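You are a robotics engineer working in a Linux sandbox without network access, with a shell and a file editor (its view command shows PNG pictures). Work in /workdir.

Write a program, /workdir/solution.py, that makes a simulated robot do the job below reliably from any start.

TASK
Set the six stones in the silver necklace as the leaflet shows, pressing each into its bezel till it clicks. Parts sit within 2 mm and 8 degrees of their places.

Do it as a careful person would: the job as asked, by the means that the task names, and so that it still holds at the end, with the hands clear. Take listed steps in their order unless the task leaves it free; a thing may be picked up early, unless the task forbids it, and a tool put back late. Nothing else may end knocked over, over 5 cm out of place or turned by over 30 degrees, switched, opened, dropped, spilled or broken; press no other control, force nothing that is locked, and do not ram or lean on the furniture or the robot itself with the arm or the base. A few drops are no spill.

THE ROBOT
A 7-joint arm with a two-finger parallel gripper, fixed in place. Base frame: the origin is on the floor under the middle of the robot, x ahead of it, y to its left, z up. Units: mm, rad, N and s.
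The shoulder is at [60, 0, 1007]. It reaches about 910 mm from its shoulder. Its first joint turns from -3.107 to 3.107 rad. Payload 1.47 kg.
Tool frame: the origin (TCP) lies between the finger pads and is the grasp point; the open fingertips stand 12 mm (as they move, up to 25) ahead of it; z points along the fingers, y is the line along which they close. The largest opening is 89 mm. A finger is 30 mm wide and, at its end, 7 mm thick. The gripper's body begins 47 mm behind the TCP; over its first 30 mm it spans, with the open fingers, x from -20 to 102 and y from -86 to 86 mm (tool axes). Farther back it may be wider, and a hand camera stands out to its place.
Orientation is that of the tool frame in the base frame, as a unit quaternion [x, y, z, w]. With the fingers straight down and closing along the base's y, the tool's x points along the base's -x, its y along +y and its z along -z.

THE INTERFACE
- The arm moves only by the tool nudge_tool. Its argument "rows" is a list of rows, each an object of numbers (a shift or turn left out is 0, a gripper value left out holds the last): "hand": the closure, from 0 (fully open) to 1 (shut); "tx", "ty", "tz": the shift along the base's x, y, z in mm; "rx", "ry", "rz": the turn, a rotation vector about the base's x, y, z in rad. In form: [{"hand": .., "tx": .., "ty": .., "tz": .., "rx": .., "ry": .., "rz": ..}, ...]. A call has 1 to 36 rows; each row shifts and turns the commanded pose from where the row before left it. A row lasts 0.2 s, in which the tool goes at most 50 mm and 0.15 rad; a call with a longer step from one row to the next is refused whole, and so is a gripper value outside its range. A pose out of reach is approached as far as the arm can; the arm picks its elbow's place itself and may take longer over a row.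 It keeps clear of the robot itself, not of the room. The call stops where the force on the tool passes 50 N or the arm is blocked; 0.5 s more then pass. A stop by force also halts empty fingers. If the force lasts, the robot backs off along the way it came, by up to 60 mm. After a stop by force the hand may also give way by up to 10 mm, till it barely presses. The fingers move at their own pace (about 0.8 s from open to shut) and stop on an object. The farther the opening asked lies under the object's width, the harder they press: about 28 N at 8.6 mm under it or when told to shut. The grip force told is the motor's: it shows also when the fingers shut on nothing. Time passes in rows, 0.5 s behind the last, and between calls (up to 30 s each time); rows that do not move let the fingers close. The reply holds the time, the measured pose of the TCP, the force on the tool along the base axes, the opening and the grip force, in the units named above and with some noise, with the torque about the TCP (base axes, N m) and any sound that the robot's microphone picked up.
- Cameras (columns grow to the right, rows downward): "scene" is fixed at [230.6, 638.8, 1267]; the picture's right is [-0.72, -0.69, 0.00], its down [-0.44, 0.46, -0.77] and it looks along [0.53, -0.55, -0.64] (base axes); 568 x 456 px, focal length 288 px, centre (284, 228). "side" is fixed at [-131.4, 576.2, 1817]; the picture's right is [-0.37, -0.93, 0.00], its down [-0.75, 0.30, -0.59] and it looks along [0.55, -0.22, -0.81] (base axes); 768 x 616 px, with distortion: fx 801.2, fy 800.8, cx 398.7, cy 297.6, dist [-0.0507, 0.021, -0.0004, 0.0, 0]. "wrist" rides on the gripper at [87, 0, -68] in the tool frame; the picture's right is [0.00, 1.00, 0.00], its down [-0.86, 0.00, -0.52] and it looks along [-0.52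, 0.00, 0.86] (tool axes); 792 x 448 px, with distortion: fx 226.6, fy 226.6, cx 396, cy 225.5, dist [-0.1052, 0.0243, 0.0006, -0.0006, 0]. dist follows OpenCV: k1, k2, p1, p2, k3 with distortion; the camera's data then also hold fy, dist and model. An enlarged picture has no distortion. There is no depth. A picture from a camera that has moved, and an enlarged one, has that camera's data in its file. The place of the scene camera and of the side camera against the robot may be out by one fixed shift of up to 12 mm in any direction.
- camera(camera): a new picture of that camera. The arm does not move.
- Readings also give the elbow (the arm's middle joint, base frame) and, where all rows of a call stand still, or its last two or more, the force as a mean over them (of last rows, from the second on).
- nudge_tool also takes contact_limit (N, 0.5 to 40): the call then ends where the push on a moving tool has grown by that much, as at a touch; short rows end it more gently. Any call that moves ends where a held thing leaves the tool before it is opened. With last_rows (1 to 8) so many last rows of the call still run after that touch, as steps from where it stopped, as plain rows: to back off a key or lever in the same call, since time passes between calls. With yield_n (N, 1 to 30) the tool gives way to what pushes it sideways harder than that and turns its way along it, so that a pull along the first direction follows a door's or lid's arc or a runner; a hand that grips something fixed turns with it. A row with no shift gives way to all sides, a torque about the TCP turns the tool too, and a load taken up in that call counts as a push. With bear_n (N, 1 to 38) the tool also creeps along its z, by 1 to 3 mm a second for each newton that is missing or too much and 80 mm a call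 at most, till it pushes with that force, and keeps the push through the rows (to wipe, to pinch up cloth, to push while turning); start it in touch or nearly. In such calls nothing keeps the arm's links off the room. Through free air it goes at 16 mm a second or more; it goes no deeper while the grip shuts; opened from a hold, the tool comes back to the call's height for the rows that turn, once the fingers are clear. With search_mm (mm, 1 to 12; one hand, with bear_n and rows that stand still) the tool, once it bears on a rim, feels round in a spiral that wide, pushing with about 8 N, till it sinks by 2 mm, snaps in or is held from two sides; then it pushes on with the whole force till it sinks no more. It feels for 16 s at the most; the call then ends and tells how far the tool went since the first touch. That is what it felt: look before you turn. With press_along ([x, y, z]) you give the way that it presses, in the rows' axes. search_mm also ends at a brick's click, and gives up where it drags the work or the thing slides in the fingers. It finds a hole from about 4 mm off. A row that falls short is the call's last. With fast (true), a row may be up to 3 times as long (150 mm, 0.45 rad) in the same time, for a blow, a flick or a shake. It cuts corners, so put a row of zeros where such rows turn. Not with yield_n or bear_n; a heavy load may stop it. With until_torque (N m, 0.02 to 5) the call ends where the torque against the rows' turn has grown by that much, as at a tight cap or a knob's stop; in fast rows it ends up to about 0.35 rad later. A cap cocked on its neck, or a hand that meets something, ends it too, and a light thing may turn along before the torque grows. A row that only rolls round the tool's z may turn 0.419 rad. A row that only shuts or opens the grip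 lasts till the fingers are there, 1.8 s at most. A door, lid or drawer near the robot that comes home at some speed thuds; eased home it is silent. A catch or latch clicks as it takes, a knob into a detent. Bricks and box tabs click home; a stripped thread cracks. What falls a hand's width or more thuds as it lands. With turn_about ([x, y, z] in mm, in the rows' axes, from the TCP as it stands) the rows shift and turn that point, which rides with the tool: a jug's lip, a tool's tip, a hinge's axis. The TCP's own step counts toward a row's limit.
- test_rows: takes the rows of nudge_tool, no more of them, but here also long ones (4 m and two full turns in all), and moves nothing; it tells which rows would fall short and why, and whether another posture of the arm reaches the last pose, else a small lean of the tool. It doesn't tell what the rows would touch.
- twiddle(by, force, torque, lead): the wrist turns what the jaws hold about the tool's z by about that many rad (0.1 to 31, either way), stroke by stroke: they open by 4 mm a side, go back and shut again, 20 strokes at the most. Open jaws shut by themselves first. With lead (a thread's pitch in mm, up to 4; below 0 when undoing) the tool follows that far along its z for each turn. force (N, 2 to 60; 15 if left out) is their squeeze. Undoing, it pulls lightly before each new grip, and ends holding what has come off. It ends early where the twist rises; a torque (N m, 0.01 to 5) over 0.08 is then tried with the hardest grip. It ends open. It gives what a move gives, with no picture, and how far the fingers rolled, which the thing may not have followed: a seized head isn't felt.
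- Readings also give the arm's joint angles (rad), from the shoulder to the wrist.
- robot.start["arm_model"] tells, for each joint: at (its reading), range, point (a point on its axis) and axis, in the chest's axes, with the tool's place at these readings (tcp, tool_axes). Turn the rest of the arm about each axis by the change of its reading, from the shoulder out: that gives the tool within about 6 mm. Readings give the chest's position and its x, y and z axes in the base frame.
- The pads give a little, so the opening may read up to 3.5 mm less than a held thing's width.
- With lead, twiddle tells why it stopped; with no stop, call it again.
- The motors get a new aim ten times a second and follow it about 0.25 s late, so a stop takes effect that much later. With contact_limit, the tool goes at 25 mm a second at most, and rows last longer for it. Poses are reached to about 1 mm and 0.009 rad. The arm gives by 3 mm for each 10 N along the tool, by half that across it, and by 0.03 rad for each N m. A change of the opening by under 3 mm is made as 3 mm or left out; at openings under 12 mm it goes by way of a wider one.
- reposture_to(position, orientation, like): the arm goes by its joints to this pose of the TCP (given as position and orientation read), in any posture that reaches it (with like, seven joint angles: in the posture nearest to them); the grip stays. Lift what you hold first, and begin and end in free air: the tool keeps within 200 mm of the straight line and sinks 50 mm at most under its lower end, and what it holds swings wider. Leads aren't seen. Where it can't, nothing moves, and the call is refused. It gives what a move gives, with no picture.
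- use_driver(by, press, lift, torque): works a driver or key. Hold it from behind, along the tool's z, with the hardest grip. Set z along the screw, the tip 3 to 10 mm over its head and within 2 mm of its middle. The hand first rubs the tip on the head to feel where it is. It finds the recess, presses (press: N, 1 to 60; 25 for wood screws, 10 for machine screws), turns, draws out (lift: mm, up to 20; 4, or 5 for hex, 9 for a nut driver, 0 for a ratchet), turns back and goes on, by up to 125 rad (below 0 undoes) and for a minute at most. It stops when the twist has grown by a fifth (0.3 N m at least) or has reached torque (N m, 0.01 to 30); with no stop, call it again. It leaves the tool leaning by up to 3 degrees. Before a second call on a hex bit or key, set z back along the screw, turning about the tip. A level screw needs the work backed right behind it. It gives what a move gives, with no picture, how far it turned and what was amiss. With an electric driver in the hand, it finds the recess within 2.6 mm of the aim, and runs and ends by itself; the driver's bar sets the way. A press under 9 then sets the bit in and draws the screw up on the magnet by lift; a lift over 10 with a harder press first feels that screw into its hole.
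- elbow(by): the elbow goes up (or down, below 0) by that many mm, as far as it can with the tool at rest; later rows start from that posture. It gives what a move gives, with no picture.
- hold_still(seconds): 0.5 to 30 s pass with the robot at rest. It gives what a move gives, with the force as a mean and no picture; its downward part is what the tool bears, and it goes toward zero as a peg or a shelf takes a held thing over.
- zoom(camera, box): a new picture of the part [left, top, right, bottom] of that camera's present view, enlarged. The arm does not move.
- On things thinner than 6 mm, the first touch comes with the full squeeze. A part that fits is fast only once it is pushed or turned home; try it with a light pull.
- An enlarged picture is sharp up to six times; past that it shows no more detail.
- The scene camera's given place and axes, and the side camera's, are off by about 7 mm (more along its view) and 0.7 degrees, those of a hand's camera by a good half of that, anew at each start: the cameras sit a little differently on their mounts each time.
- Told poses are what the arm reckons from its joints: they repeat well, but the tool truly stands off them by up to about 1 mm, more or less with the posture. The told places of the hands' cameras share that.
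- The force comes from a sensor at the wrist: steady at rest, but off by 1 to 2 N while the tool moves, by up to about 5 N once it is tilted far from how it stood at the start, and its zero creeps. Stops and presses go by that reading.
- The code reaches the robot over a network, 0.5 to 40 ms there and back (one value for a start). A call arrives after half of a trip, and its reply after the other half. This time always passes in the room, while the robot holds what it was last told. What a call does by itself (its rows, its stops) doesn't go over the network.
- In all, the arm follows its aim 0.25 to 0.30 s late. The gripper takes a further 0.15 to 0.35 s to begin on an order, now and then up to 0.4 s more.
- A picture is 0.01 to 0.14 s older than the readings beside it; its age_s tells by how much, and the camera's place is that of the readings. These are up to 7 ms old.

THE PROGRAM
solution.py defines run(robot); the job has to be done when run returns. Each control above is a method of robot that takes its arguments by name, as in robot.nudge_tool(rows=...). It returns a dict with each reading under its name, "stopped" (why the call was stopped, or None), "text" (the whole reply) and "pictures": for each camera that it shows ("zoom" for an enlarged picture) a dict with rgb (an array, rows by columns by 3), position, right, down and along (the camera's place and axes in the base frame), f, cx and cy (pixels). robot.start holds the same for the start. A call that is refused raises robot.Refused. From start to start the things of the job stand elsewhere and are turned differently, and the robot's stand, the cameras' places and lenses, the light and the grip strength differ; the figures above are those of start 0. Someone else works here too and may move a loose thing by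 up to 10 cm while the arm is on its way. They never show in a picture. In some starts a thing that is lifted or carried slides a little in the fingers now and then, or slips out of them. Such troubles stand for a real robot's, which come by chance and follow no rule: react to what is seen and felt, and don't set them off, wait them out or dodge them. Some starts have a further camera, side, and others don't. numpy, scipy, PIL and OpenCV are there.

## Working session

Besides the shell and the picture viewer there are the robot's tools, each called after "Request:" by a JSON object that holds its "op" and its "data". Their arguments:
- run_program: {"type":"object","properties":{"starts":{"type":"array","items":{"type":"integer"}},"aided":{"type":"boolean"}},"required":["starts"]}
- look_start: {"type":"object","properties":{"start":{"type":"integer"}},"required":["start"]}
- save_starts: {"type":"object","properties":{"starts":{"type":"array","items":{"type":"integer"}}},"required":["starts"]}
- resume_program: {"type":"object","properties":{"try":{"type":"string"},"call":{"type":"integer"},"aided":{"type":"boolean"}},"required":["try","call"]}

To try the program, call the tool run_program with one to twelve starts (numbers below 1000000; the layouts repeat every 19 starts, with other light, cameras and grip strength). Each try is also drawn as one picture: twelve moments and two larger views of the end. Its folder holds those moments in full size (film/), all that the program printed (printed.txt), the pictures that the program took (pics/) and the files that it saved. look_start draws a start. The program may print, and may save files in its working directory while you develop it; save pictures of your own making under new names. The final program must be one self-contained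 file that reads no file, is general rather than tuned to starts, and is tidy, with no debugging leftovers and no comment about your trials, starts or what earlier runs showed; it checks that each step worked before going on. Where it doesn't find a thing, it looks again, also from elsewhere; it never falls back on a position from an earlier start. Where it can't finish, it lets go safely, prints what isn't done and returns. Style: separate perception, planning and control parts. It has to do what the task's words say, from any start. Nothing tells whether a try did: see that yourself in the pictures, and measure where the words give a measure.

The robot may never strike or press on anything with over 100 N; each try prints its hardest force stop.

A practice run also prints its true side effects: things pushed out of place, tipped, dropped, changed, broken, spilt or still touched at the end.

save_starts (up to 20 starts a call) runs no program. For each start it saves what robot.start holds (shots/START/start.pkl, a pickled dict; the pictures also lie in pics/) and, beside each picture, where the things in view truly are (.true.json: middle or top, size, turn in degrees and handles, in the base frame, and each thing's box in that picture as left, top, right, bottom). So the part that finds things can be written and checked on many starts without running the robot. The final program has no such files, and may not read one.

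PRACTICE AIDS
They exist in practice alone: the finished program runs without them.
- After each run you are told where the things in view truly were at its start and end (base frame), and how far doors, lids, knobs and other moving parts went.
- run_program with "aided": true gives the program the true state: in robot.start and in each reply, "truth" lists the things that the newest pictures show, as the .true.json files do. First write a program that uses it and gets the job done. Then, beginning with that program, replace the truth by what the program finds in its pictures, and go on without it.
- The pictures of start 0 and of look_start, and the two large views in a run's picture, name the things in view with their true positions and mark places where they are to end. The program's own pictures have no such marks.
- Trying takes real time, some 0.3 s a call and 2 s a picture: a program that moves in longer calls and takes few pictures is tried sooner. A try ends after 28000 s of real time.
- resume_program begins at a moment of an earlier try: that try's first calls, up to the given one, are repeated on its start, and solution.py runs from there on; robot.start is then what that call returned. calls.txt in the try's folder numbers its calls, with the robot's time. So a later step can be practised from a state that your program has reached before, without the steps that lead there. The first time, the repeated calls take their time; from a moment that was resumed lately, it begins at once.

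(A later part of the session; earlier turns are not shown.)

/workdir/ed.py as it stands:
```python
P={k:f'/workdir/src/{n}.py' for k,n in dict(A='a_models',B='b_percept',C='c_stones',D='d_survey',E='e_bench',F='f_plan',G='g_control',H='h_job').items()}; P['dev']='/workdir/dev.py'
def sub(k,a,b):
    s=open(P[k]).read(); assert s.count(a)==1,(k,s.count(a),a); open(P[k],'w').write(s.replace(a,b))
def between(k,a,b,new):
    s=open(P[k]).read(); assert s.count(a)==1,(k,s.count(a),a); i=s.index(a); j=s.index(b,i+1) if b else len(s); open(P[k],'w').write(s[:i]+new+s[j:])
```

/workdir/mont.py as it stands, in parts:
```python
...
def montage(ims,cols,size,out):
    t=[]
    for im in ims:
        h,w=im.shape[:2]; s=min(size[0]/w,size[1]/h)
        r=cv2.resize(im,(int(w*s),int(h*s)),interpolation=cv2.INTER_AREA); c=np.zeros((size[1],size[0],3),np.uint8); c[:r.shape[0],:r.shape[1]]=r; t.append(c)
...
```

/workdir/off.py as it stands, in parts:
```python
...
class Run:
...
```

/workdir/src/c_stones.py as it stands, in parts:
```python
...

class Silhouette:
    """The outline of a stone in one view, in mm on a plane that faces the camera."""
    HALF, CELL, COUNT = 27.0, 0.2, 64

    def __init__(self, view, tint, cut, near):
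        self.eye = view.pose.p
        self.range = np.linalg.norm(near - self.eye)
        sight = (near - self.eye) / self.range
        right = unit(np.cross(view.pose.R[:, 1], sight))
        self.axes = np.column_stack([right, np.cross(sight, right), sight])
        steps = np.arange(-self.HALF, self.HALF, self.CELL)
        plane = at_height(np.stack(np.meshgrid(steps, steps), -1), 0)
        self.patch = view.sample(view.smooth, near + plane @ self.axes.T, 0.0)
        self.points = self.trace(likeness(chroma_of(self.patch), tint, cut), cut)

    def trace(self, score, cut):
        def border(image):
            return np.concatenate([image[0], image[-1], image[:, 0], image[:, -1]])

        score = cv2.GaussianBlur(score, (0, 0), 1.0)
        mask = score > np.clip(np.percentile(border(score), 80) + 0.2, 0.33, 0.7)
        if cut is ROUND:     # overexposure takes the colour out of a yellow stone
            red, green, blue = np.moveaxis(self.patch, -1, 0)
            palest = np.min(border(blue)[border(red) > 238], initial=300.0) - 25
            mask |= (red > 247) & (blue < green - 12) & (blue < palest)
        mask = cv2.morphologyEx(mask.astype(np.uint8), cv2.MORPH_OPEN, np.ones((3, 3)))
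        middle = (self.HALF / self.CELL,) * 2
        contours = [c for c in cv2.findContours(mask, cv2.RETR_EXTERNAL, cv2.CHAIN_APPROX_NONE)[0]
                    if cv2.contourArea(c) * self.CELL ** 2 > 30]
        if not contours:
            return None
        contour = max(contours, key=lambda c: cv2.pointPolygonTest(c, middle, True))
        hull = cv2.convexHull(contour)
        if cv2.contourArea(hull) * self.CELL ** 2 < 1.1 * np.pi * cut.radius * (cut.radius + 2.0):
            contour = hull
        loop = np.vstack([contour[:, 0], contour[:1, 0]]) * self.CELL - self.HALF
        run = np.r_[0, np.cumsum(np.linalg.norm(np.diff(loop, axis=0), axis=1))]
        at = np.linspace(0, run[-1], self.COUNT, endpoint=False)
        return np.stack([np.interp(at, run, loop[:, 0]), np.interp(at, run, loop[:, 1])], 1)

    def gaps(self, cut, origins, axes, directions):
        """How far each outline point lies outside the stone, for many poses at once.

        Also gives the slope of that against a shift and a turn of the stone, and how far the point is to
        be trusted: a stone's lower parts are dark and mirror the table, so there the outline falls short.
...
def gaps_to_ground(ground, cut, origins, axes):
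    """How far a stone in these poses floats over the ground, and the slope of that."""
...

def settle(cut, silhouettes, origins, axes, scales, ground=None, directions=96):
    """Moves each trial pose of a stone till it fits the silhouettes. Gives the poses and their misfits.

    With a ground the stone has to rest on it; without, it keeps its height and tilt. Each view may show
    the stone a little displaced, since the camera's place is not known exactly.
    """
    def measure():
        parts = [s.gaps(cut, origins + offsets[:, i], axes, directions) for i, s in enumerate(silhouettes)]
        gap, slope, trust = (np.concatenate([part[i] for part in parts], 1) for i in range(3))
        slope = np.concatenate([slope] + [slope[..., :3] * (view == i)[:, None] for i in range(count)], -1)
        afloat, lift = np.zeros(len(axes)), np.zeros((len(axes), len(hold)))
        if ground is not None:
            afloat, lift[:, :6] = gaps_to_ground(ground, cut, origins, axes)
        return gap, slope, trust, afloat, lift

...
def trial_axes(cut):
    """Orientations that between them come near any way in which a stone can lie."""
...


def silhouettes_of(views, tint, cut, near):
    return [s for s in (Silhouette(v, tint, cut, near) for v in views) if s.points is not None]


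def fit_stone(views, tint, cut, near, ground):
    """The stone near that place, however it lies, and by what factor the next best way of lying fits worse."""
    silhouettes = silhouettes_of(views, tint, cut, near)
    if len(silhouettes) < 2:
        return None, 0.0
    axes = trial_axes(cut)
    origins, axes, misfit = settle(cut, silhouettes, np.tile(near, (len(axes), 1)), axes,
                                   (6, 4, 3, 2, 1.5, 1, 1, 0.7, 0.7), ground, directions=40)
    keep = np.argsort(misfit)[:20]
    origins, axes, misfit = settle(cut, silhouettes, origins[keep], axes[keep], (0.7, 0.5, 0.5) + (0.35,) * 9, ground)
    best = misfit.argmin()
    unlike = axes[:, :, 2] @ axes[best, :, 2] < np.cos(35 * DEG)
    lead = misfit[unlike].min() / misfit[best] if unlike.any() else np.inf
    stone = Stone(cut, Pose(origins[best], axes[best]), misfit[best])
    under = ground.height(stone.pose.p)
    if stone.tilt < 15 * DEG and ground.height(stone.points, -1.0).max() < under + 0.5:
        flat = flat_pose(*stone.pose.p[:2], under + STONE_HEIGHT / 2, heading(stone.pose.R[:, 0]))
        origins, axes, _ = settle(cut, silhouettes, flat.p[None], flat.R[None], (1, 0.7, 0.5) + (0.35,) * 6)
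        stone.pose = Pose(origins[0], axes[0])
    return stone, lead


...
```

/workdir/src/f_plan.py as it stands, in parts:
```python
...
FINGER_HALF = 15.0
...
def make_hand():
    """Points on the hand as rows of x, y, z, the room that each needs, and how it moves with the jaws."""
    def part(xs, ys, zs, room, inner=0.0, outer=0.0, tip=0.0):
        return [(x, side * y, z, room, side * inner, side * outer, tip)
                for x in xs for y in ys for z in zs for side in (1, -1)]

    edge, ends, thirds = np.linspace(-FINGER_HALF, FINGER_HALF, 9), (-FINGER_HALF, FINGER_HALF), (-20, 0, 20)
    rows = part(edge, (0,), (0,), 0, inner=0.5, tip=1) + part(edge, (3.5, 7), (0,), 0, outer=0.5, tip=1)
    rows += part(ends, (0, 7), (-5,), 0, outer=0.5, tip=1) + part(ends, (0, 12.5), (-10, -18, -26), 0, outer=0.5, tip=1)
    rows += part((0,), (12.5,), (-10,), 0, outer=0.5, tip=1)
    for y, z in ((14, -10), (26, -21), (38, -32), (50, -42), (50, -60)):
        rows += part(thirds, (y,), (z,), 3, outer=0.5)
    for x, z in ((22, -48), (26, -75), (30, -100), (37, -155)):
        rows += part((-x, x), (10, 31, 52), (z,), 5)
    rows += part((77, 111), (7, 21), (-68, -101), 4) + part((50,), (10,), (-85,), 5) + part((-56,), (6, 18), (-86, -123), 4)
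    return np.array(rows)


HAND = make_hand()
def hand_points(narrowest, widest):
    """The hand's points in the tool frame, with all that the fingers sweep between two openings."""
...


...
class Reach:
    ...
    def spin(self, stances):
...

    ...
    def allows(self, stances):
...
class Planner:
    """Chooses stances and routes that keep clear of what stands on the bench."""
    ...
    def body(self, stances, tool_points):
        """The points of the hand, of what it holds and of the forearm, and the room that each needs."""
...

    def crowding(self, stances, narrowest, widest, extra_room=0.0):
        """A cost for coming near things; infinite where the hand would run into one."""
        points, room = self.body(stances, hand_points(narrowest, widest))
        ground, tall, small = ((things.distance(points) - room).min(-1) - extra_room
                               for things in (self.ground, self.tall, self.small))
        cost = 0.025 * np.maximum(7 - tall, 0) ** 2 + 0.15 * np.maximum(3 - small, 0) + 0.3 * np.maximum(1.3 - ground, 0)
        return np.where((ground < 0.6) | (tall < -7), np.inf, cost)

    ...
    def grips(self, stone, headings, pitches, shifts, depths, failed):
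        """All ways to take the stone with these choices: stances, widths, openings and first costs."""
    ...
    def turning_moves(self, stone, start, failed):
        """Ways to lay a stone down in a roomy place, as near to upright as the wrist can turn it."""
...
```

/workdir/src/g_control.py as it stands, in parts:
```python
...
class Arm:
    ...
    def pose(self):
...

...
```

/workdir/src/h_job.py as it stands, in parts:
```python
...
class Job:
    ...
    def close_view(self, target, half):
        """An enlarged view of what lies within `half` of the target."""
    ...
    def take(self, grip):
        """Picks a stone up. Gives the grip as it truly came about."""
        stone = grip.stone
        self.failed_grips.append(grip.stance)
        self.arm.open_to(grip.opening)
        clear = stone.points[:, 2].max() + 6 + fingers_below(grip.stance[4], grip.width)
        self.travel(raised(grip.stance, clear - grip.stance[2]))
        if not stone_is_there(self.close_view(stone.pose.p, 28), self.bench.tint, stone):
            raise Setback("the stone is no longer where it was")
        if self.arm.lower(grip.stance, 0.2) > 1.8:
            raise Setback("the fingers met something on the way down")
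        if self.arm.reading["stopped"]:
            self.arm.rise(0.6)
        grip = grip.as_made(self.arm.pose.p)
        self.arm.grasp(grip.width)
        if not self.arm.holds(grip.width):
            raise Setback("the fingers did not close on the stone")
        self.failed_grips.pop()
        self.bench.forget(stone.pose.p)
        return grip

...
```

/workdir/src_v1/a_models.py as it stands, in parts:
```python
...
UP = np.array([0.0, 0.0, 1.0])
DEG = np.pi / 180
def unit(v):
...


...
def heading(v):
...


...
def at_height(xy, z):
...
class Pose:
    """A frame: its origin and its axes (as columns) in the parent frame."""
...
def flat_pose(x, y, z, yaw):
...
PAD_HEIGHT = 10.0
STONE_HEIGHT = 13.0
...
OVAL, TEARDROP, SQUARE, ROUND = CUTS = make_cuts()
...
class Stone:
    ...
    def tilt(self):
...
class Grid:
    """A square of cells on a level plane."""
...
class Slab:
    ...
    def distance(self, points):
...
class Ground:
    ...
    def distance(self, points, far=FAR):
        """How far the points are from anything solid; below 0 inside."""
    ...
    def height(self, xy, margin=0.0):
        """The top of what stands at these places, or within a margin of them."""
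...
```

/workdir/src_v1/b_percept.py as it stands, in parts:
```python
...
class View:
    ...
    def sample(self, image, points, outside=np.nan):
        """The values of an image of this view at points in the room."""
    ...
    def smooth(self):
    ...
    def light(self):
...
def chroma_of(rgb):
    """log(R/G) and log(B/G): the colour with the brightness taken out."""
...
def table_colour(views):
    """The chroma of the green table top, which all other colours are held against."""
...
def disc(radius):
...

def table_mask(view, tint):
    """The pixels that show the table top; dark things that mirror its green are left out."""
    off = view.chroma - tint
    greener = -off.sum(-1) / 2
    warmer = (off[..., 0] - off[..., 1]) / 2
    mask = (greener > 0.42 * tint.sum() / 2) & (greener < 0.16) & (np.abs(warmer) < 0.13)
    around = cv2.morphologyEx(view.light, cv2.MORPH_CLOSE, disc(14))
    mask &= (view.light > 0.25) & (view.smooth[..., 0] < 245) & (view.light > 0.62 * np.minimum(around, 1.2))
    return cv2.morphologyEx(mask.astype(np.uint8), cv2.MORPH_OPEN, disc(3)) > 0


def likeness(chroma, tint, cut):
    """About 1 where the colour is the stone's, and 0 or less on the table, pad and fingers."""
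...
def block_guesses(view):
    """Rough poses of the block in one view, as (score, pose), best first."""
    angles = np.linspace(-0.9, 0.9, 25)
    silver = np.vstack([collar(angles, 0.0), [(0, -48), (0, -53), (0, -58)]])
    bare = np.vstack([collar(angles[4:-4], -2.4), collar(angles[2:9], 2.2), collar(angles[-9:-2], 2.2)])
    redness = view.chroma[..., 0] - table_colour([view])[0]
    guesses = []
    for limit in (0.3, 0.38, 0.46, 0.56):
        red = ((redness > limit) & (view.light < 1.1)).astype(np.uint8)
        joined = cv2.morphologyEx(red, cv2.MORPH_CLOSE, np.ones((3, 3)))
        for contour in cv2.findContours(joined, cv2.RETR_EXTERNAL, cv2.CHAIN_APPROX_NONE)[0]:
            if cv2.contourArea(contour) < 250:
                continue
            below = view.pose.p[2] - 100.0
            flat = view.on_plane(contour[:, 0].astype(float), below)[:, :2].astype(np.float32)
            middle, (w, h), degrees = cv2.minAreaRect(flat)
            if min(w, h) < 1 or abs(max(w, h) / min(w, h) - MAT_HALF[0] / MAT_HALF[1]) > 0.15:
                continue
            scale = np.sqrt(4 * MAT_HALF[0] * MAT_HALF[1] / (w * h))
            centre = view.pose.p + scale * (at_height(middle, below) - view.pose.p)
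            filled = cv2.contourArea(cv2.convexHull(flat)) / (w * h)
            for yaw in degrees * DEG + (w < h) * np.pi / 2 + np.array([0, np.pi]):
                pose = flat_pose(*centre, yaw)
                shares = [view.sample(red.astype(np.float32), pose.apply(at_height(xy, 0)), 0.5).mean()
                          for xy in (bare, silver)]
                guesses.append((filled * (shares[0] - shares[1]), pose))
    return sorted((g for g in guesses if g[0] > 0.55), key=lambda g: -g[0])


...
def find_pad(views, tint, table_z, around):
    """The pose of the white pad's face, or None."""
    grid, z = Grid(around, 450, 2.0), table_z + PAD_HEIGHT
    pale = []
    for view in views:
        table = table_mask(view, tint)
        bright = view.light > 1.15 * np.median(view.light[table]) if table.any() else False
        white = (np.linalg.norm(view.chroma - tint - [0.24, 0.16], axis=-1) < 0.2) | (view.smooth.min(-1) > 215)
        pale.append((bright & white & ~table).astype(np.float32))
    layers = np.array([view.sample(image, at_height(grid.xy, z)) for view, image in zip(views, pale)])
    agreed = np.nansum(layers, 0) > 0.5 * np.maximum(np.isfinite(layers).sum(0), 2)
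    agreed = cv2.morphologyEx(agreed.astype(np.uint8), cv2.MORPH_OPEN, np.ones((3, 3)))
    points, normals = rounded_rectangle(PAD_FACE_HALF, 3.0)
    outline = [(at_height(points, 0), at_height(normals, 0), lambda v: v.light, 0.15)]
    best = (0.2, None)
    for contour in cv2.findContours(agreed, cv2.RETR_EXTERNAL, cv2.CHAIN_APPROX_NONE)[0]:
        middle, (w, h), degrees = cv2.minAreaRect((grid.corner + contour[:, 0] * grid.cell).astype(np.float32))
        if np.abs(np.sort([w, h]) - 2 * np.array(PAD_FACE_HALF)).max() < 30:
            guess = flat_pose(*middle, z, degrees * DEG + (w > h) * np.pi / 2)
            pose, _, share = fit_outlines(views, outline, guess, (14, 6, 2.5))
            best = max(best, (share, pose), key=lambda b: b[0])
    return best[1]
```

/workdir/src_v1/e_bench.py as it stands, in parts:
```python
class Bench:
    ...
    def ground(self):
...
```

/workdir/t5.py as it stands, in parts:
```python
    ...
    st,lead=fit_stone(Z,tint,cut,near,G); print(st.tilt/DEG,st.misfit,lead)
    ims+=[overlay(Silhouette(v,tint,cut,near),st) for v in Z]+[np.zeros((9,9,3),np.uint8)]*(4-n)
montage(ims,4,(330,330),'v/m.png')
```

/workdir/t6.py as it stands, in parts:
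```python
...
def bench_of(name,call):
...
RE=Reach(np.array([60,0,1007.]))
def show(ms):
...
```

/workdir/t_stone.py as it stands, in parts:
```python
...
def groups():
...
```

View /workdir/v/m.png

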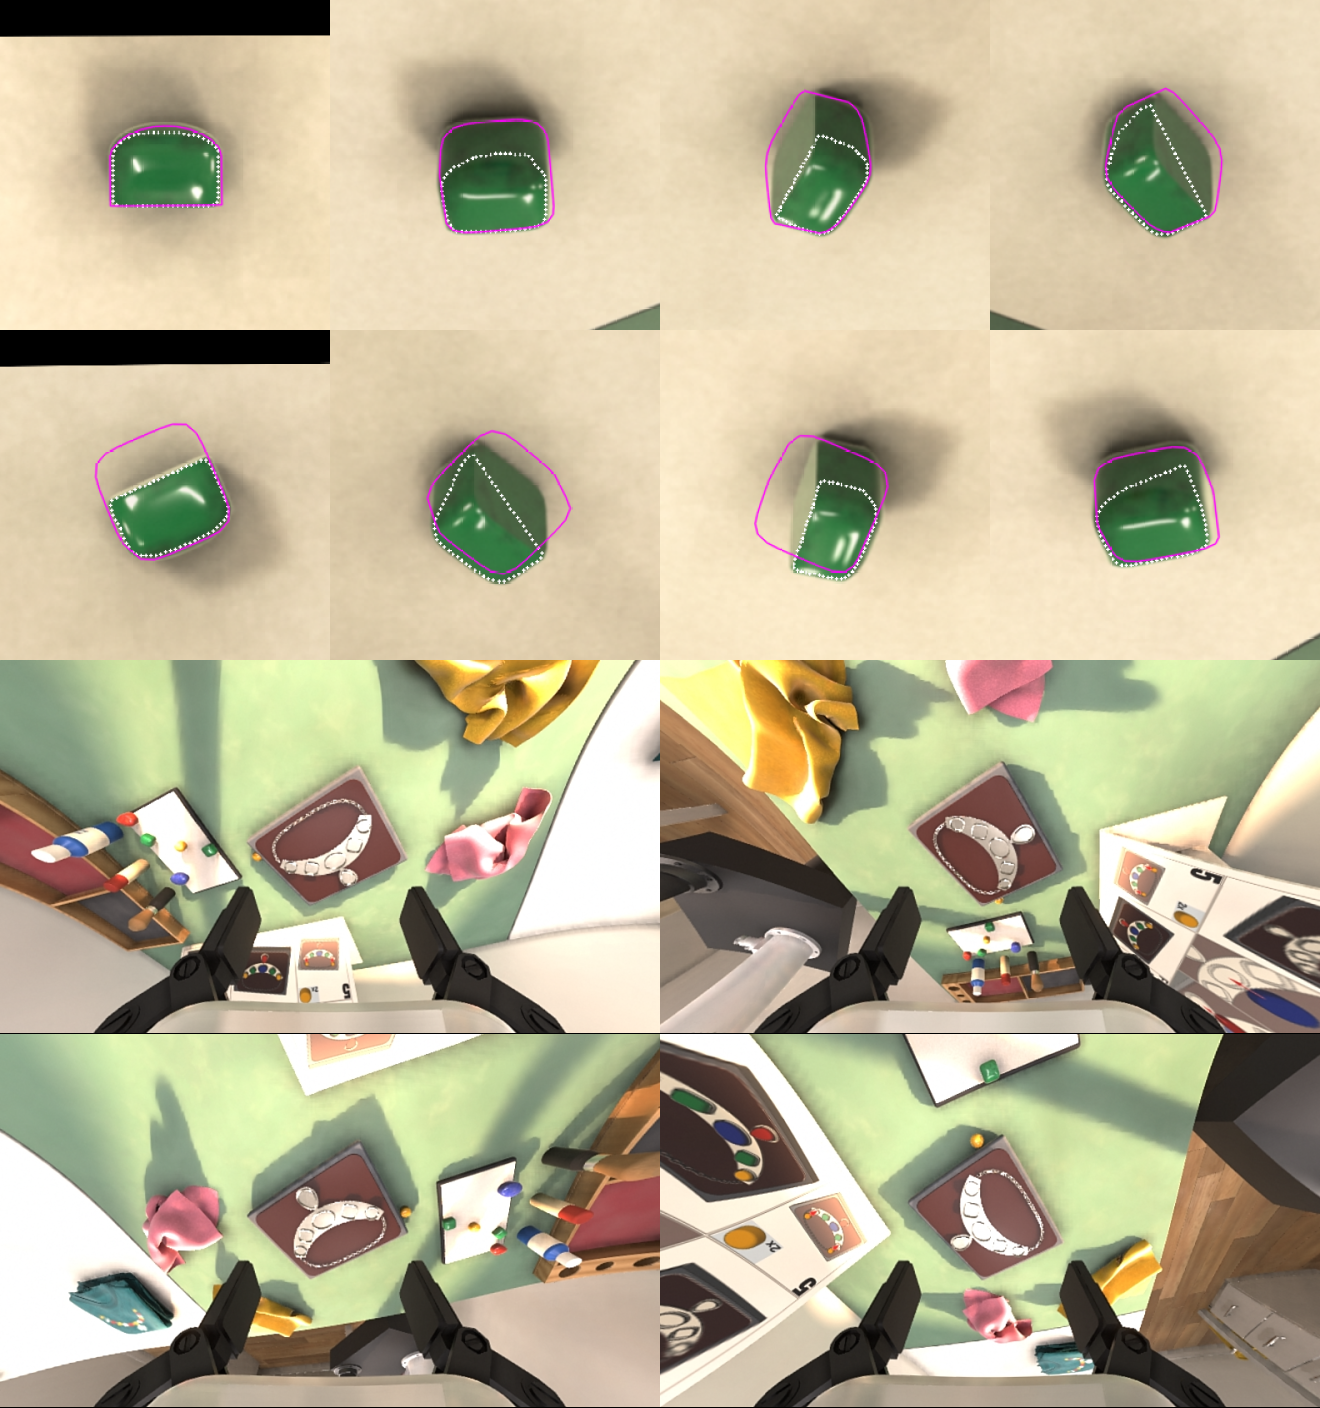

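```bash
cd /workdir && cat > t8.py <<'E'
from t2 import *
ims=[]
for name,call,cut,near in (('016_start7',207,SQUARE,(486,-120,749)),('015_start1',275,ROUND,(653,199,748))):
    r=Run(name); Z=r.views(call,'zoom',4); tint=table_colour(r.views(16,'camera',4))
    for v in Z[1:]:
        s=Silhouette(v,tint,cut,np.array(near,float)); L=likeness(chroma_of(s.patch),tint,cut); bd=np.median(L[:5]); print(round(bd,2),end=' ')
        ims.append(cv2.applyColorMap(np.clip((L-bd)*255,0,255).astype(np.uint8)//26*26,cv2.COLORMAP_TURBO)[...,::-1])
r=Run('016_start15'); 
for call in (16,42):
    views=r.views(call,'camera',4); tint=table_colour(r.views(16,'camera',4))
    grid, z = Grid(r.block.p, 450, 2.0), 740; pale=[]
    for view in views:
        table = table_mask(view, tint)
        bright = view.light > 1.15 * np.median(view.light[table]) if table.any() else False
        white = (np.linalg.norm(view.chroma - tint - [0.24, 0.16], axis=-1) < 0.2) | (view.smooth.min(-1) > 215)
        pale.append((bright & white & ~table).astype(np.float32))
    layers = np.array([view.sample(image, at_height(grid.xy, z)) for view, image in zip(views, pale)])
    agreed = np.nansum(layers, 0) > 0.5 * np.maximum(np.isfinite(layers).sum(0), 2)
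    ims.append(np.dstack([np.nansum(layers,0)*60,agreed*255,np.isfinite(layers).sum(0)*40]).astype(np.uint8))
ims.append((pale[2][...,None]*[255,255,255]).astype(np.uint8))
montage(ims,3,(330,330),'v/m.png')
E
python3 t8.py
```

```text
-0.4 -0.42 -0.4 -0.21 -0.18 -0.17 
```

View /workdir/v/m.png

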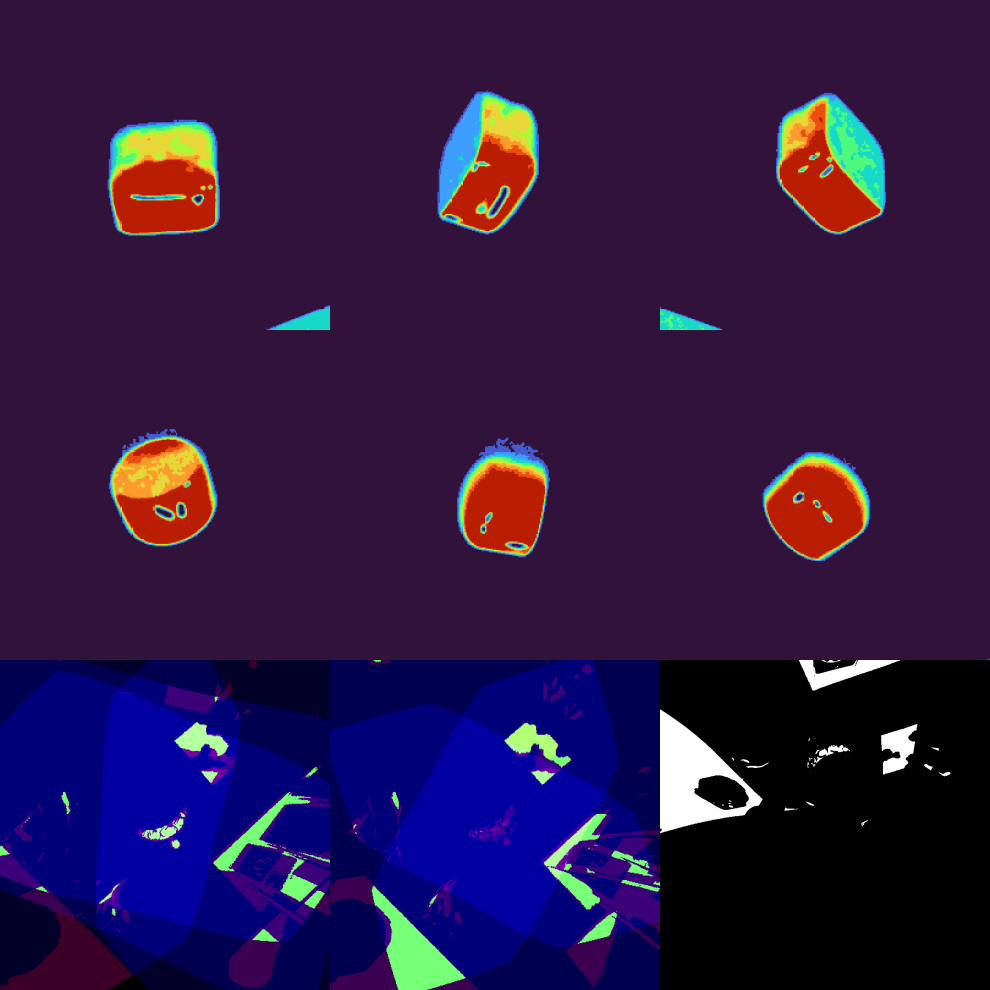

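```bash
cd /workdir && python3 - <<'E'
from ed import *
# pad
sub('B','''    for contour in cv2.findContours(agreed, cv2.RETR_EXTERNAL, cv2.CHAIN_APPROX_NONE)[0]:
''','''    joined = cv2.morphologyEx(agreed, cv2.MORPH_CLOSE, disc(9))
    for contour in contours_of(agreed) + contours_of(joined):
''')
sub('B',"for contour in cv2.findContours(joined, cv2.RETR_EXTERNAL, cv2.CHAIN_APPROX_NONE)[0]:","for contour in contours_of(joined):")
sub('B','''def table_mask(view''','''def contours_of(mask):
    return list(cv2.findContours(mask, cv2.RETR_EXTERNAL, cv2.CHAIN_APPROX_NONE)[0])


def table_mask(view''')
# silhouettes
between('C','class Silhouette:','        middle = (self.HALF','''class Silhouette:
    """The outline of a stone in one view, in mm on a plane that faces the camera."""
    HALF, CELL, COUNT = 27.0, 0.2, 64

    def __init__(self, view, tint, cut, near, ground):
        self.eye = view.pose.p
        self.range = np.linalg.norm(near - self.eye)
        sight = (near - self.eye) / self.range
        right = unit(np.cross(view.pose.R[:, 1], sight))
        self.axes = np.column_stack([right, np.cross(sight, right), sight])
        steps = np.arange(-self.HALF, self.HALF, self.CELL)
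        plane = near + at_height(np.stack(np.meshgrid(steps, steps), -1), 0) @ self.axes.T
        self.patch = view.sample(view.smooth, plane, 0.0)
        pad_z, rays = ground.table_z + PAD_HEIGHT, plane - self.eye
        behind = self.eye + rays * (pad_z - self.eye[2]) / rays[..., 2:]
        on_pad = np.abs(ground.height(behind, -6.0) - pad_z) < 1.0
        self.points = self.trace(self.segment(likeness(chroma_of(self.patch), tint, cut), on_pad, cut), cut)

    def segment(self, score, on_pad, cut):
        """The mask of what has the stone's colour. Against the pad even its pale, mirroring faces show."""
        def border(image):
            return np.concatenate([image[0], image[-1], image[:, 0], image[:, -1]])

        score = cv2.GaussianBlur(score, (0, 0), 1.0)
        mask = score > np.clip(np.percentile(border(score), 80) + 0.2, 0.33, 0.7)
        if on_pad.mean() > 0.1:
            mask |= on_pad & (score > np.percentile(score[on_pad], 40) + 0.22)
        if cut is ROUND:     # overexposure takes the colour out of a yellow stone
            red, green, blue = np.moveaxis(self.patch, -1, 0)
            palest = np.min(border(blue)[border(red) > 238], initial=300.0) - 25
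            mask |= (red > 247) & (blue < green - 12) & (blue < palest)
        mask &= self.patch.max(-1) > 0
        return cv2.morphologyEx(mask.astype(np.uint8), cv2.MORPH_OPEN, np.ones((3, 3)))

    def trace(self, mask, cut):
        """Evenly spaced points round the patch of the mask that is nearest to the middle, or None."""
''')
sub('C','''        contours = [c for c in cv2.findContours(mask, cv2.RETR_EXTERNAL, cv2.CHAIN_APPROX_NONE)[0]
                    if cv2.contourArea(c) * self.CELL ** 2 > 30]''','''        contours = [c for c in contours_of(mask) if cv2.contourArea(c) * self.CELL ** 2 > 30]''')
sub('C','''def settle(cut, silhouettes, origins, axes, scales, ground=None, directions=96):''','''def settle(cut, silhouettes, origins, axes, scales, ground=None, firmness=1.0, directions=96):''')
sub('C','''            afloat, lift[:, :6] = gaps_to_ground(ground, cut, origins, axes)''','''            afloat, lift[:, :6] = (firmness * part for part in gaps_to_ground(ground, cut, origins, axes))''')
sub('C','''With a ground the stone has to rest on it; without, it keeps its height and tilt. Each view may show
    the stone a little displaced, since the camera's place is not known exactly.''','''With a ground the stone is drawn to rest on it; without, it keeps its height and tilt. Each view may
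    show the stone a little displaced, since the camera's place is not known exactly.''')
between('C','def silhouettes_of','','''def silhouettes_of(views, tint, cut, near, ground):
    return [s for s in (Silhouette(v, tint, cut, near, ground) for v in views) if s.points is not None]


def fit_stone(views, tint, cut, near, ground):
    """The stone near that place, however it lies, and by what factor the next best way of lying fits worse.

    On the block, with its rims and its chain, the views are trusted more than the ground's shape.
    """
    silhouettes = silhouettes_of(views, tint, cut, near, ground)
    if len(silhouettes) < 2:
        return None, 0.0
    under = ground.height(near)
    firmness = 0.2 if under > ground.table_z + PAD_HEIGHT + 5 else 1.0
    axes = trial_axes(cut)
    origins, axes, misfit = settle(cut, silhouettes, np.tile(near, (len(axes), 1)), axes,
                                   (6, 4, 3, 2, 1.5, 1, 1, 0.7, 0.7), ground, firmness, directions=40)
    keep = np.argsort(misfit)[:20]
    origins, axes, misfit = settle(cut, silhouettes, origins[keep], axes[keep],
                                   (0.7, 0.5, 0.5) + (0.35,) * 9, ground, firmness)
    best = misfit.argmin()
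    unlike = axes[:, :, 2] @ axes[best, :, 2] < np.cos(35 * DEG)
    lead = misfit[unlike].min() / misfit[best] if unlike.any() else np.inf
    stone = Stone(cut, Pose(origins[best], axes[best]), misfit[best])
    if firmness == 1.0 and stone.tilt < 15 * DEG and np.abs(ground.height(stone.points, -1.0) - under).max() < 0.5:
        flat = flat_pose(*stone.pose.p[:2], under + STONE_HEIGHT / 2, heading(stone.pose.R[:, 0]))
        origins, axes, _ = settle(cut, silhouettes, flat.p[None], flat.R[None], (1, 0.7, 0.5) + (0.35,) * 6)
        stone.pose = Pose(origins[0], axes[0])
    return stone, lead


def stone_is_there(view, tint, stone, ground):
    """Whether a view shows the stone where it was measured. Glare may hide a part of it."""
    return any(np.percentile(s.gaps(stone.cut, stone.pose.p[None], stone.pose.R[None], 96)[0], 90) < 2.8
               for s in silhouettes_of([view], tint, stone.cut, stone.pose.p, ground))


''')
between('F','''    edge, ends, thirds''','    return np.array(rows)','''    edge, ends = np.linspace(-FINGER_HALF, FINGER_HALF, 9), (-FINGER_HALF, FINGER_HALF)
    rows = part(edge, (0,), (0,), 0, inner=0.5, tip=1) + part(edge, (3.5, 7), (0,), 0, outer=0.5, tip=1)
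    rows += part(ends, (0, 7), (-5,), 0, outer=0.5, tip=1) + part(ends, (0,), (-10, -18, -26), 0, outer=0.5, tip=1)
    rows += part(edge[::2], (12.5,), (-10, -18, -26), 0, outer=0.5, tip=1)
    for z in np.linspace(-10, -60, 9):                       # the fingers' links
        y = np.interp(-z, (10, 42), (14, 50))
        rows += part(np.linspace(-20, 20, 5), (y,), (z,), 3, outer=0.5)
        rows += part((-20, 20), np.arange(y - 11, 0, -11)[:3], (z,), 3, outer=0.5)
    rows += part((-11, 0, 11), (6, 19, 32), (-48,), 5)       # the body
    for x, z in ((22, -48), (24, -61), (26, -75), (28, -88), (30, -100), (33, -128), (37, -155)):
        rows += part((-x, x), np.linspace(6, 52, 5), (z,), 5) + part((-x / 2, 0, x / 2), (52,), (z,), 5)
    rows += part((77, 94, 111), (7, 21), (-68, -85, -101), 4) + part((42, 60), (10,), (-85,), 5)     # the camera
    rows += part((-42, -56), (6, 18), (-86, -104, -123), 4)
''')
sub('F','(tall < -7)','(tall < -5)')
sub('H','stone_is_there(self.close_view(stone.pose.p, 28), self.bench.tint, stone)','stone_is_there(self.close_view(stone.pose.p, 28), self.bench.tint, stone, self.planner.ground)')
E
sed -i 's/Silhouette(v,tint,cut,near)/Silhouette(v,tint,cut,near,G)/' t5.py
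cat > t7.py <<'E'
from t6 import *
print(len(HAND))
r,b=bench_of('016_start1',129); st=Stone(OVAL,flat_pose(818.7,199,736.25,96.3*DEG)); P=Planner(RE,b,st)
c=time.process_time(); ms=P.turning_moves(st,np.r_[st.pose.p+UP*150,0.5,0],[]); print(time.process_time()-c); show(ms[:3])
S,W,O,pr=P.grips(st,P.ALL_ROUND,P.PITCHES,np.arange(-12,13,2),(2.6,4.0),[])
ok=RE.allows(S); print(len(S),ok.sum())
pts,room=P.body(S,hand_points(W,O)); tall=(P.tall.distance(pts)-room).min(-1); gr=(P.ground.distance(pts)-room).min(-1)
for h in sorted(set(np.round(RE.spin(S[ok])/DEG/15)*15)):
    row=[]
    for p in P.PITCHES[5:]:
        m=(np.abs(RE.spin(S)/DEG-h)<7.5)&(np.abs(S[:,4]-p)<.01)&(gr>0.6)
        row.append('  . ' if not m.any() else '%3.0f%s'%(tall[m].max(),'*' if (m&ok).any() else ' '))
    print('%4d'%h,' '.join(row))
E
python3 t7.py; python3 t_fits.py 016_start{7,15} | cut -c6-100
```

```text
546
0.20945140699999953
2456 80
-165  -5   -4   -8  -11  -14    .    .    .    . 
-150  -7   -2   -2   -4    .    .    .    .    . 
 -30 -17   -9  -12  -11* -13*   .    .    .    . 
 -15  -5    1   -4  -11* -10   -9  -11  -12    . 
   0  -7   -0   -1   -8* -11  -12  -12  -13    . 
  15  -8   -4   -3   -8* -12    .    .    .    . 
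  30  -2   -2   -3   -8*   .    .    .    .    . 
 150 -11    2    1  -17  -26    .    .    .    . 
 165  -4    1   -3  -12  -21  -29  -33  -36  -38 
7 62 blu true 0 old 0 0.10 inf new 4 0.07 inf [0.05 1.49 0.82] 0.7 
7 102 red true 29 old 27 0.11 2.2 new 26 0.10 1.4 [-0.02  1.3   0.72] 1.0 <<<
7 134 red true 0 old 0 0.07 inf new 0 0.07 inf [-0.08  1.94 -0.05] 1.2 
7 174 gre true 180 old 178 0.03 6.4 new 178 0.03 6.4 [ 0.42  1.65 -0.03] 0.6 
7 207 gre true 90 old 97 0.33 1.1 new 91 0.08 2.8 [ 0.06  1.88 -0.52] 0.6 
7 225 gre true 0 old 0 0.15 1.9 new 0 0.08 2.2 [-0.01  2.21 -0.05] 0.6 
7 265 gre true 90 old 165 0.34 1.0 new 89 0.13 1.6 [ 0.09  1.76 -0.4 ] 0.6 
15 147 blu true 0 old 0 0.11 inf new 2 0.09 inf [1.06 0.76 1.08] 0.9 
15 191 blu true 0 old 0 0.34 1.9 new 4 0.34 1.0 [-0.4   0.68  1.54] 0.7 <<<
15 216 blu true 0 old 0 0.30 inf new 178 0.32 1.0 [-0.12  0.66 -2.7 ] 0.8 <<<
15 241 blu true 0 old 0 0.37 2.0 new 175 0.38 1.0 [-0.35  1.02 -2.6 ] 0.8 <<<
15 266 blu true 0 old 0 0.32 inf new 3 0.33 1.0 [0.21 0.72 1.43] 0.6 <<<
15 291 blu true 0 old 0 0.32 inf new 179 0.33 1.0 [-0.36  0.56 -2.89] 0.6 <<<
```

```bash
cd /workdir && python3 - <<'E'
from ed import *
sub('C',"np.abs(ground.height(stone.points, -1.0) - under).max() < 0.5:","ground.height(stone.points, -1.0).max() < under + 0.5:")
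E
python3 t5.py 016_start15:191:b 016_start15:216:b 016_start7:102:r
```

```text
177.4516600018108 0.3456988893561814 inf
177.5090741989624 0.31599135914542037 1.0085145589190674
26.491398464897003 0.09474613577565538 1.369823920329927
```

View /workdir/v/m.png

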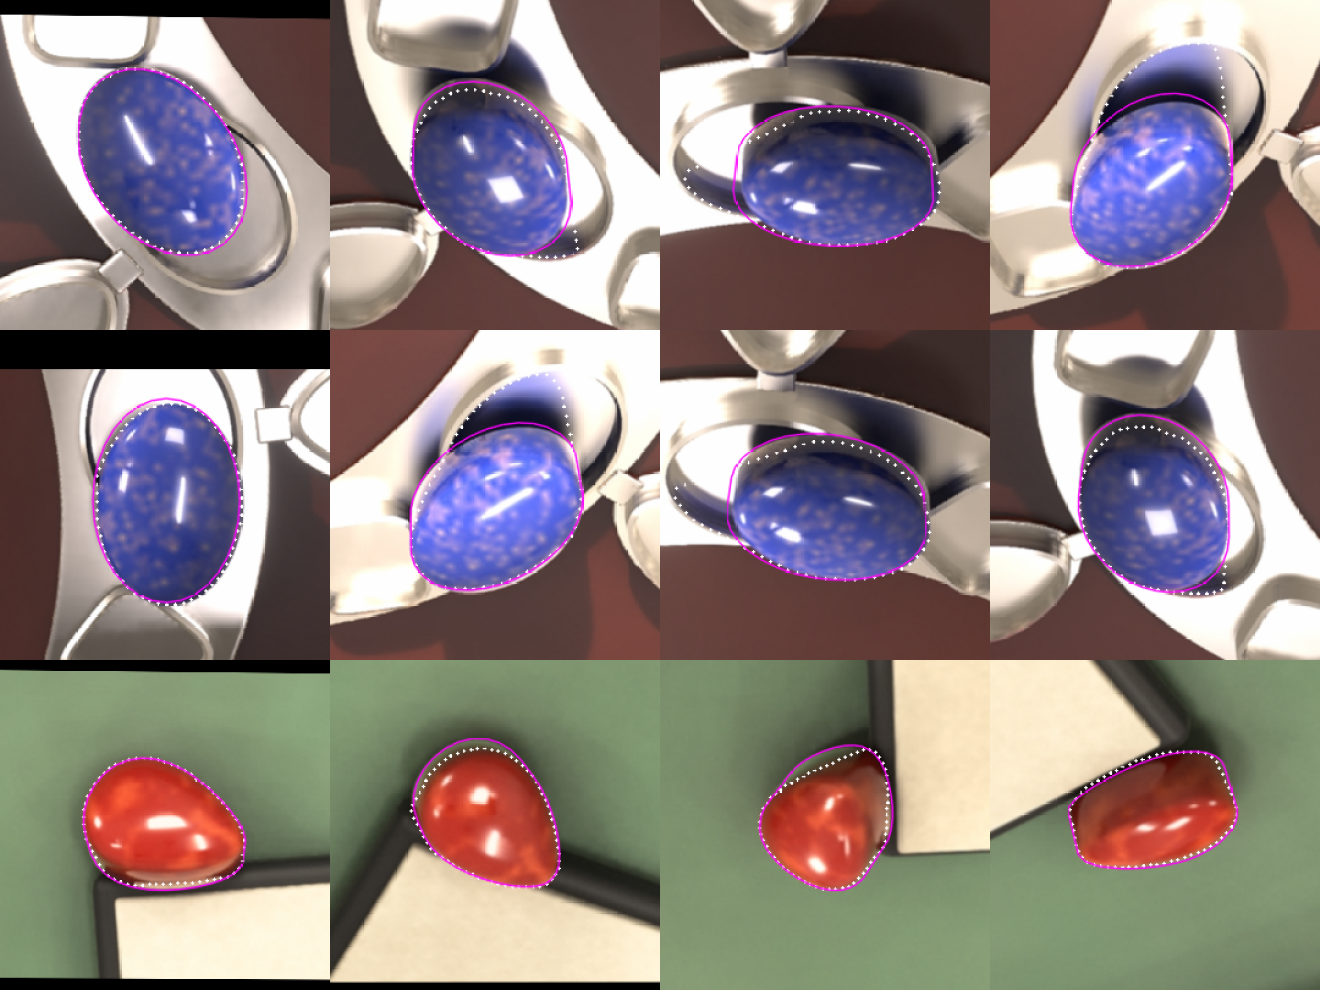

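```bash
cd /workdir && cat > stat.py <<'E'
import re,sys,glob,collections
import numpy as np
pre=sys.argv[1]; P=[]; ins=collections.Counter(); msgs=collections.Counter(); turns=[]; forces=collections.Counter(); heard=collections.Counter()
for d in sorted(glob.glob(f'/workdir/runs/{pre}_start*'),key=lambda s:int(s.split('start')[-1])):
    L=[l for l in open(d+'/printed.txt') if l.strip()]; s=d.split('start')[-1]; pend=None
    for i,l in enumerate(L):
        if not l.startswith('['): msgs[s+': '+l.strip()[:90]]+=('All six' not in l); continue
        if ' heard ' in l and 'heard None' not in l: heard[l.split(' heard ')[1].split(' stop')[0]]+=1
        if ' press ' in l:
            j=i-1; lows=[]; snap=0; f=None
            while j>0 and 'hover_over' not in L[j] and 'fit_stone' not in L[j]:
                if ' lower ' in L[j]: lows.append(float(L[j].split('short')[1].split()[0]))
                if 'snap' in L[j]: snap+=1
                if 'bear_down' in L[j] and f is None: f=L[j].split('bear_down')[1].split()[0]
                if 'feel_for' in L[j]: ins['search']+=1
                j-=1
            forces[f]+=1; P.append(lows[:2][::-1]+[snap]) if len(lows)>1 else None
            if 'HOME=False' in l or snap!=1: print('  press',s,l[:6],lows[::-1],snap,l.split('press')[1][:30])
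        if 'hover_over' in l: ins['all']+=1
        if 'fit_stone' in l:
            t=re.search(r'truth.*tilt (\d+)',l); m=re.search(r'tilt (\d+) yaw \S+ misfit (\S+) lead (\S+)',l)
            if pend: turns.append(pend+' -> '+(t[1] if t else '?')); pend=None
            if m and t and (abs(int(m[1])-int(t[1]))>8 or float(m[3])<1.25 or float(m[2])>.3): print('  fit',s,l[:6],l.split('fit_stone')[1][:9],m.groups(),t[1])
            if not m or not t: print('  fit?',s,l.strip()[:90])
            last=(l.split('fit_stone')[1].split()[1][:3],m and m[1])
        if ' choose cost' in l and 'turning_moves' in ''.join(L[max(i-6,0):i]) and 'setting_moves' not in L[i-1]:
            p=re.findall(r'pitch (-?\d+)',l); pend=f"{s}{l[:5]} {last[0]} {last[1]} c{l.split('cost ')[1].split()[0]} p{p[0]},{p[1]} t{l.split(' tilt ')[1].strip()}"
P=np.array(P); print('before',P[:,0].min(),P[:,0].mean().round(2),P[:,0].max(),'after',P[:,1].min(),P[:,1].mean().round(2),P[:,1].max(),'diff',(P[:,0]-P[:,1]).min().round(2),dict(forces),dict(ins),dict(heard))
for k,v in msgs.items():
    if v and 'Not done' not in k: print(v,k)
good=[t for t in turns if t.endswith('-> 0') and int(t.split(' t')[-1].split()[0])<45 or t.endswith('-> 90') and 85<int(t.split(' t')[-1].split()[0])<100]
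print('turns as planned',len(good),'of',len(turns),'(of them flips',sum(t.endswith('90') for t in good),')'); [print('  ',t) for t in turns if t not in good]
E
mv stat.py rstat.py; python3 rstat.py 016
```

```text
  fit? 0 [ 203  429s] fit_stone n4 blue oval [675.06 127.73 735.94] tilt 177 yaw -117.5 misfit 0.41
  fit 1 [  85   n4 blue  ('0', '0.15', '1.2') 0
  fit 3 [ 264   n4 green ('177', '0.40', '1.3') 180
  fit 3 [ 289   n4 green ('178', '0.39', '1.3') 180
  fit 3 [ 314   n4 green ('177', '0.40', '1.4') 180
  fit 3 [ 339   n4 green ('178', '0.40', '1.3') 180
  fit 3 [ 577   n4 yello ('139', '0.43', '1.0') 0
  fit 3 [ 635   n4 yello ('21', '0.49', '1.0') 0
  fit? 3 [ 694 1417s] fit_stone n3 none
  fit 7 [ 207   n4 green ('97', '0.33', '1.1') 90
  fit 7 [ 265   n4 green ('165', '0.34', '1.0') 90
  fit 12 [  60   n4 blue  ('55', '0.20', '2.2') 42
  fit 15 [ 191   n4 blue  ('0', '0.34', '1.9') 0
  fit 15 [ 241   n4 blue  ('0', '0.37', '2.0') 0
  fit 15 [ 266   n4 blue  ('0', '0.32', 'inf') 0
  fit 15 [ 291   n4 blue  ('0', '0.32', 'inf') 0
  fit 18 [ 239   n4 green ('86', '0.27', '1.2') 90
before -1.2 -0.22 0.8 after -1.95 -1.42 -1.05 diff 0.0 {'27': 1, '20': 61, '34': 1} {'all': 66, 'search': 44} {'snap': 63}
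1 0: blue oval: the fingers did not close on the stone
1 0: blue oval: the stone is no longer where it was
1 0: blue oval: a move was cut short (stopped in row 8: the held thing left the tool; the comma
1 0: red teardrop: a move was cut short (stopped in row 11: the held thing left the tool; the c
1 1: blue oval: the stone is no longer where it was
1 1: blue oval: the fingers met something on the way down
1 2: solution.py:943: RuntimeWarning: invalid value encountered in sqrt
1 2: elbow = self.shoulder + ahead * line + np.sqrt(self.UPPER_ARM ** 2 - ahead ** 2) * unit(UP
1 3: solution.py:943: RuntimeWarning: invalid value encountered in sqrt
1 3: elbow = self.shoulder + ahead * line + np.sqrt(self.UPPER_ARM ** 2 - ahead ** 2) * unit(UP
4 3: green square: the stone is no longer where it was
1 3: green square: the fingers did not close on the stone
1 3: yellow round: no place to look from
1 6: solution.py:943: RuntimeWarning: invalid value encountered in sqrt
1 6: elbow = self.shoulder + ahead * line + np.sqrt(self.UPPER_ARM ** 2 - ahead ** 2) * unit(UP
1 7: solution.py:943: RuntimeWarning: invalid value encountered in sqrt
1 7: elbow = self.shoulder + ahead * line + np.sqrt(self.UPPER_ARM ** 2 - ahead ** 2) * unit(UP
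1 7: green square: no place to look from
2 8: Getting my bearings: the block's top was not felt where it was seen
1 8: green square: the fingers did not close on the stone
1 8: solution.py:943: RuntimeWarning: invalid value encountered in sqrt
1 8: elbow = self.shoulder + ahead * line + np.sqrt(self.UPPER_ARM ** 2 - ahead ** 2) * unit(UP
1 10: green square: a move was cut short (stopped in row 3: the held thing left the tool; the co
1 12: solution.py:943: RuntimeWarning: invalid value encountered in sqrt
1 12: elbow = self.shoulder + ahead * line + np.sqrt(self.UPPER_ARM ** 2 - ahead ** 2) * unit(UP
1 15: blue oval: no place to look from
1 15: blue oval: a move was cut short (stopped in row 17: the held thing left the tool; the comm
5 15: blue oval: the stone is no longer where it was
1 17: solution.py:943: RuntimeWarning: invalid value encountered in sqrt
1 17: elbow = self.shoulder + ahead * line + np.sqrt(self.UPPER_ARM ** 2 - ahead ** 2) * unit(UP
1 17: red teardrop: the stone is no longer where it was
1 18: solution.py:943: RuntimeWarning: invalid value encountered in sqrt
1 18: elbow = self.shoulder + ahead * line + np.sqrt(self.UPPER_ARM ** 2 - ahead ** 2) * unit(UP
turns as planned 44 of 56 (of them flips 14 )
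   0[  61 blu 179 c2.83 p-21,62 t96 fall -0.1 -> 180
   0[  85 blu 178 c2.95 p55,-33 t93 fall 0.8 -> 180
   1[ 202 red 179 c3.26 p24,12 t167 fall -3.9 -> 180
   3[ 237 gre 178 c2.19 p62,-21 t95 fall -0.3 -> 180
   3[ 265 gre 177 c2.56 p-21,66 t96 fall -6.2 -> 180
   3[ 290 gre 178 c3.09 p0,0 t178 fall -9.0 -> 180
   3[ 315 gre 177 c3.40 p-40,45 t96 fall 11.2 -> 180
   3[ 340 gre 178 c3.37 p12,0 t168 fall -6.4 -> 180
   8[ 291 gre 179 c2.50 p62,-21 t98 fall -0.6 -> 180
   10[ 180 gre 179 c2.22 p-21,66 t94 fall -1.3 -> 180
   17[ 350 yel 160 c2.80 p-40,66 t94 fall 8.6 -> 122
   17[ 383 yel 120 c0.89 p35,-40 t45 fall 9.6 -> 0
```

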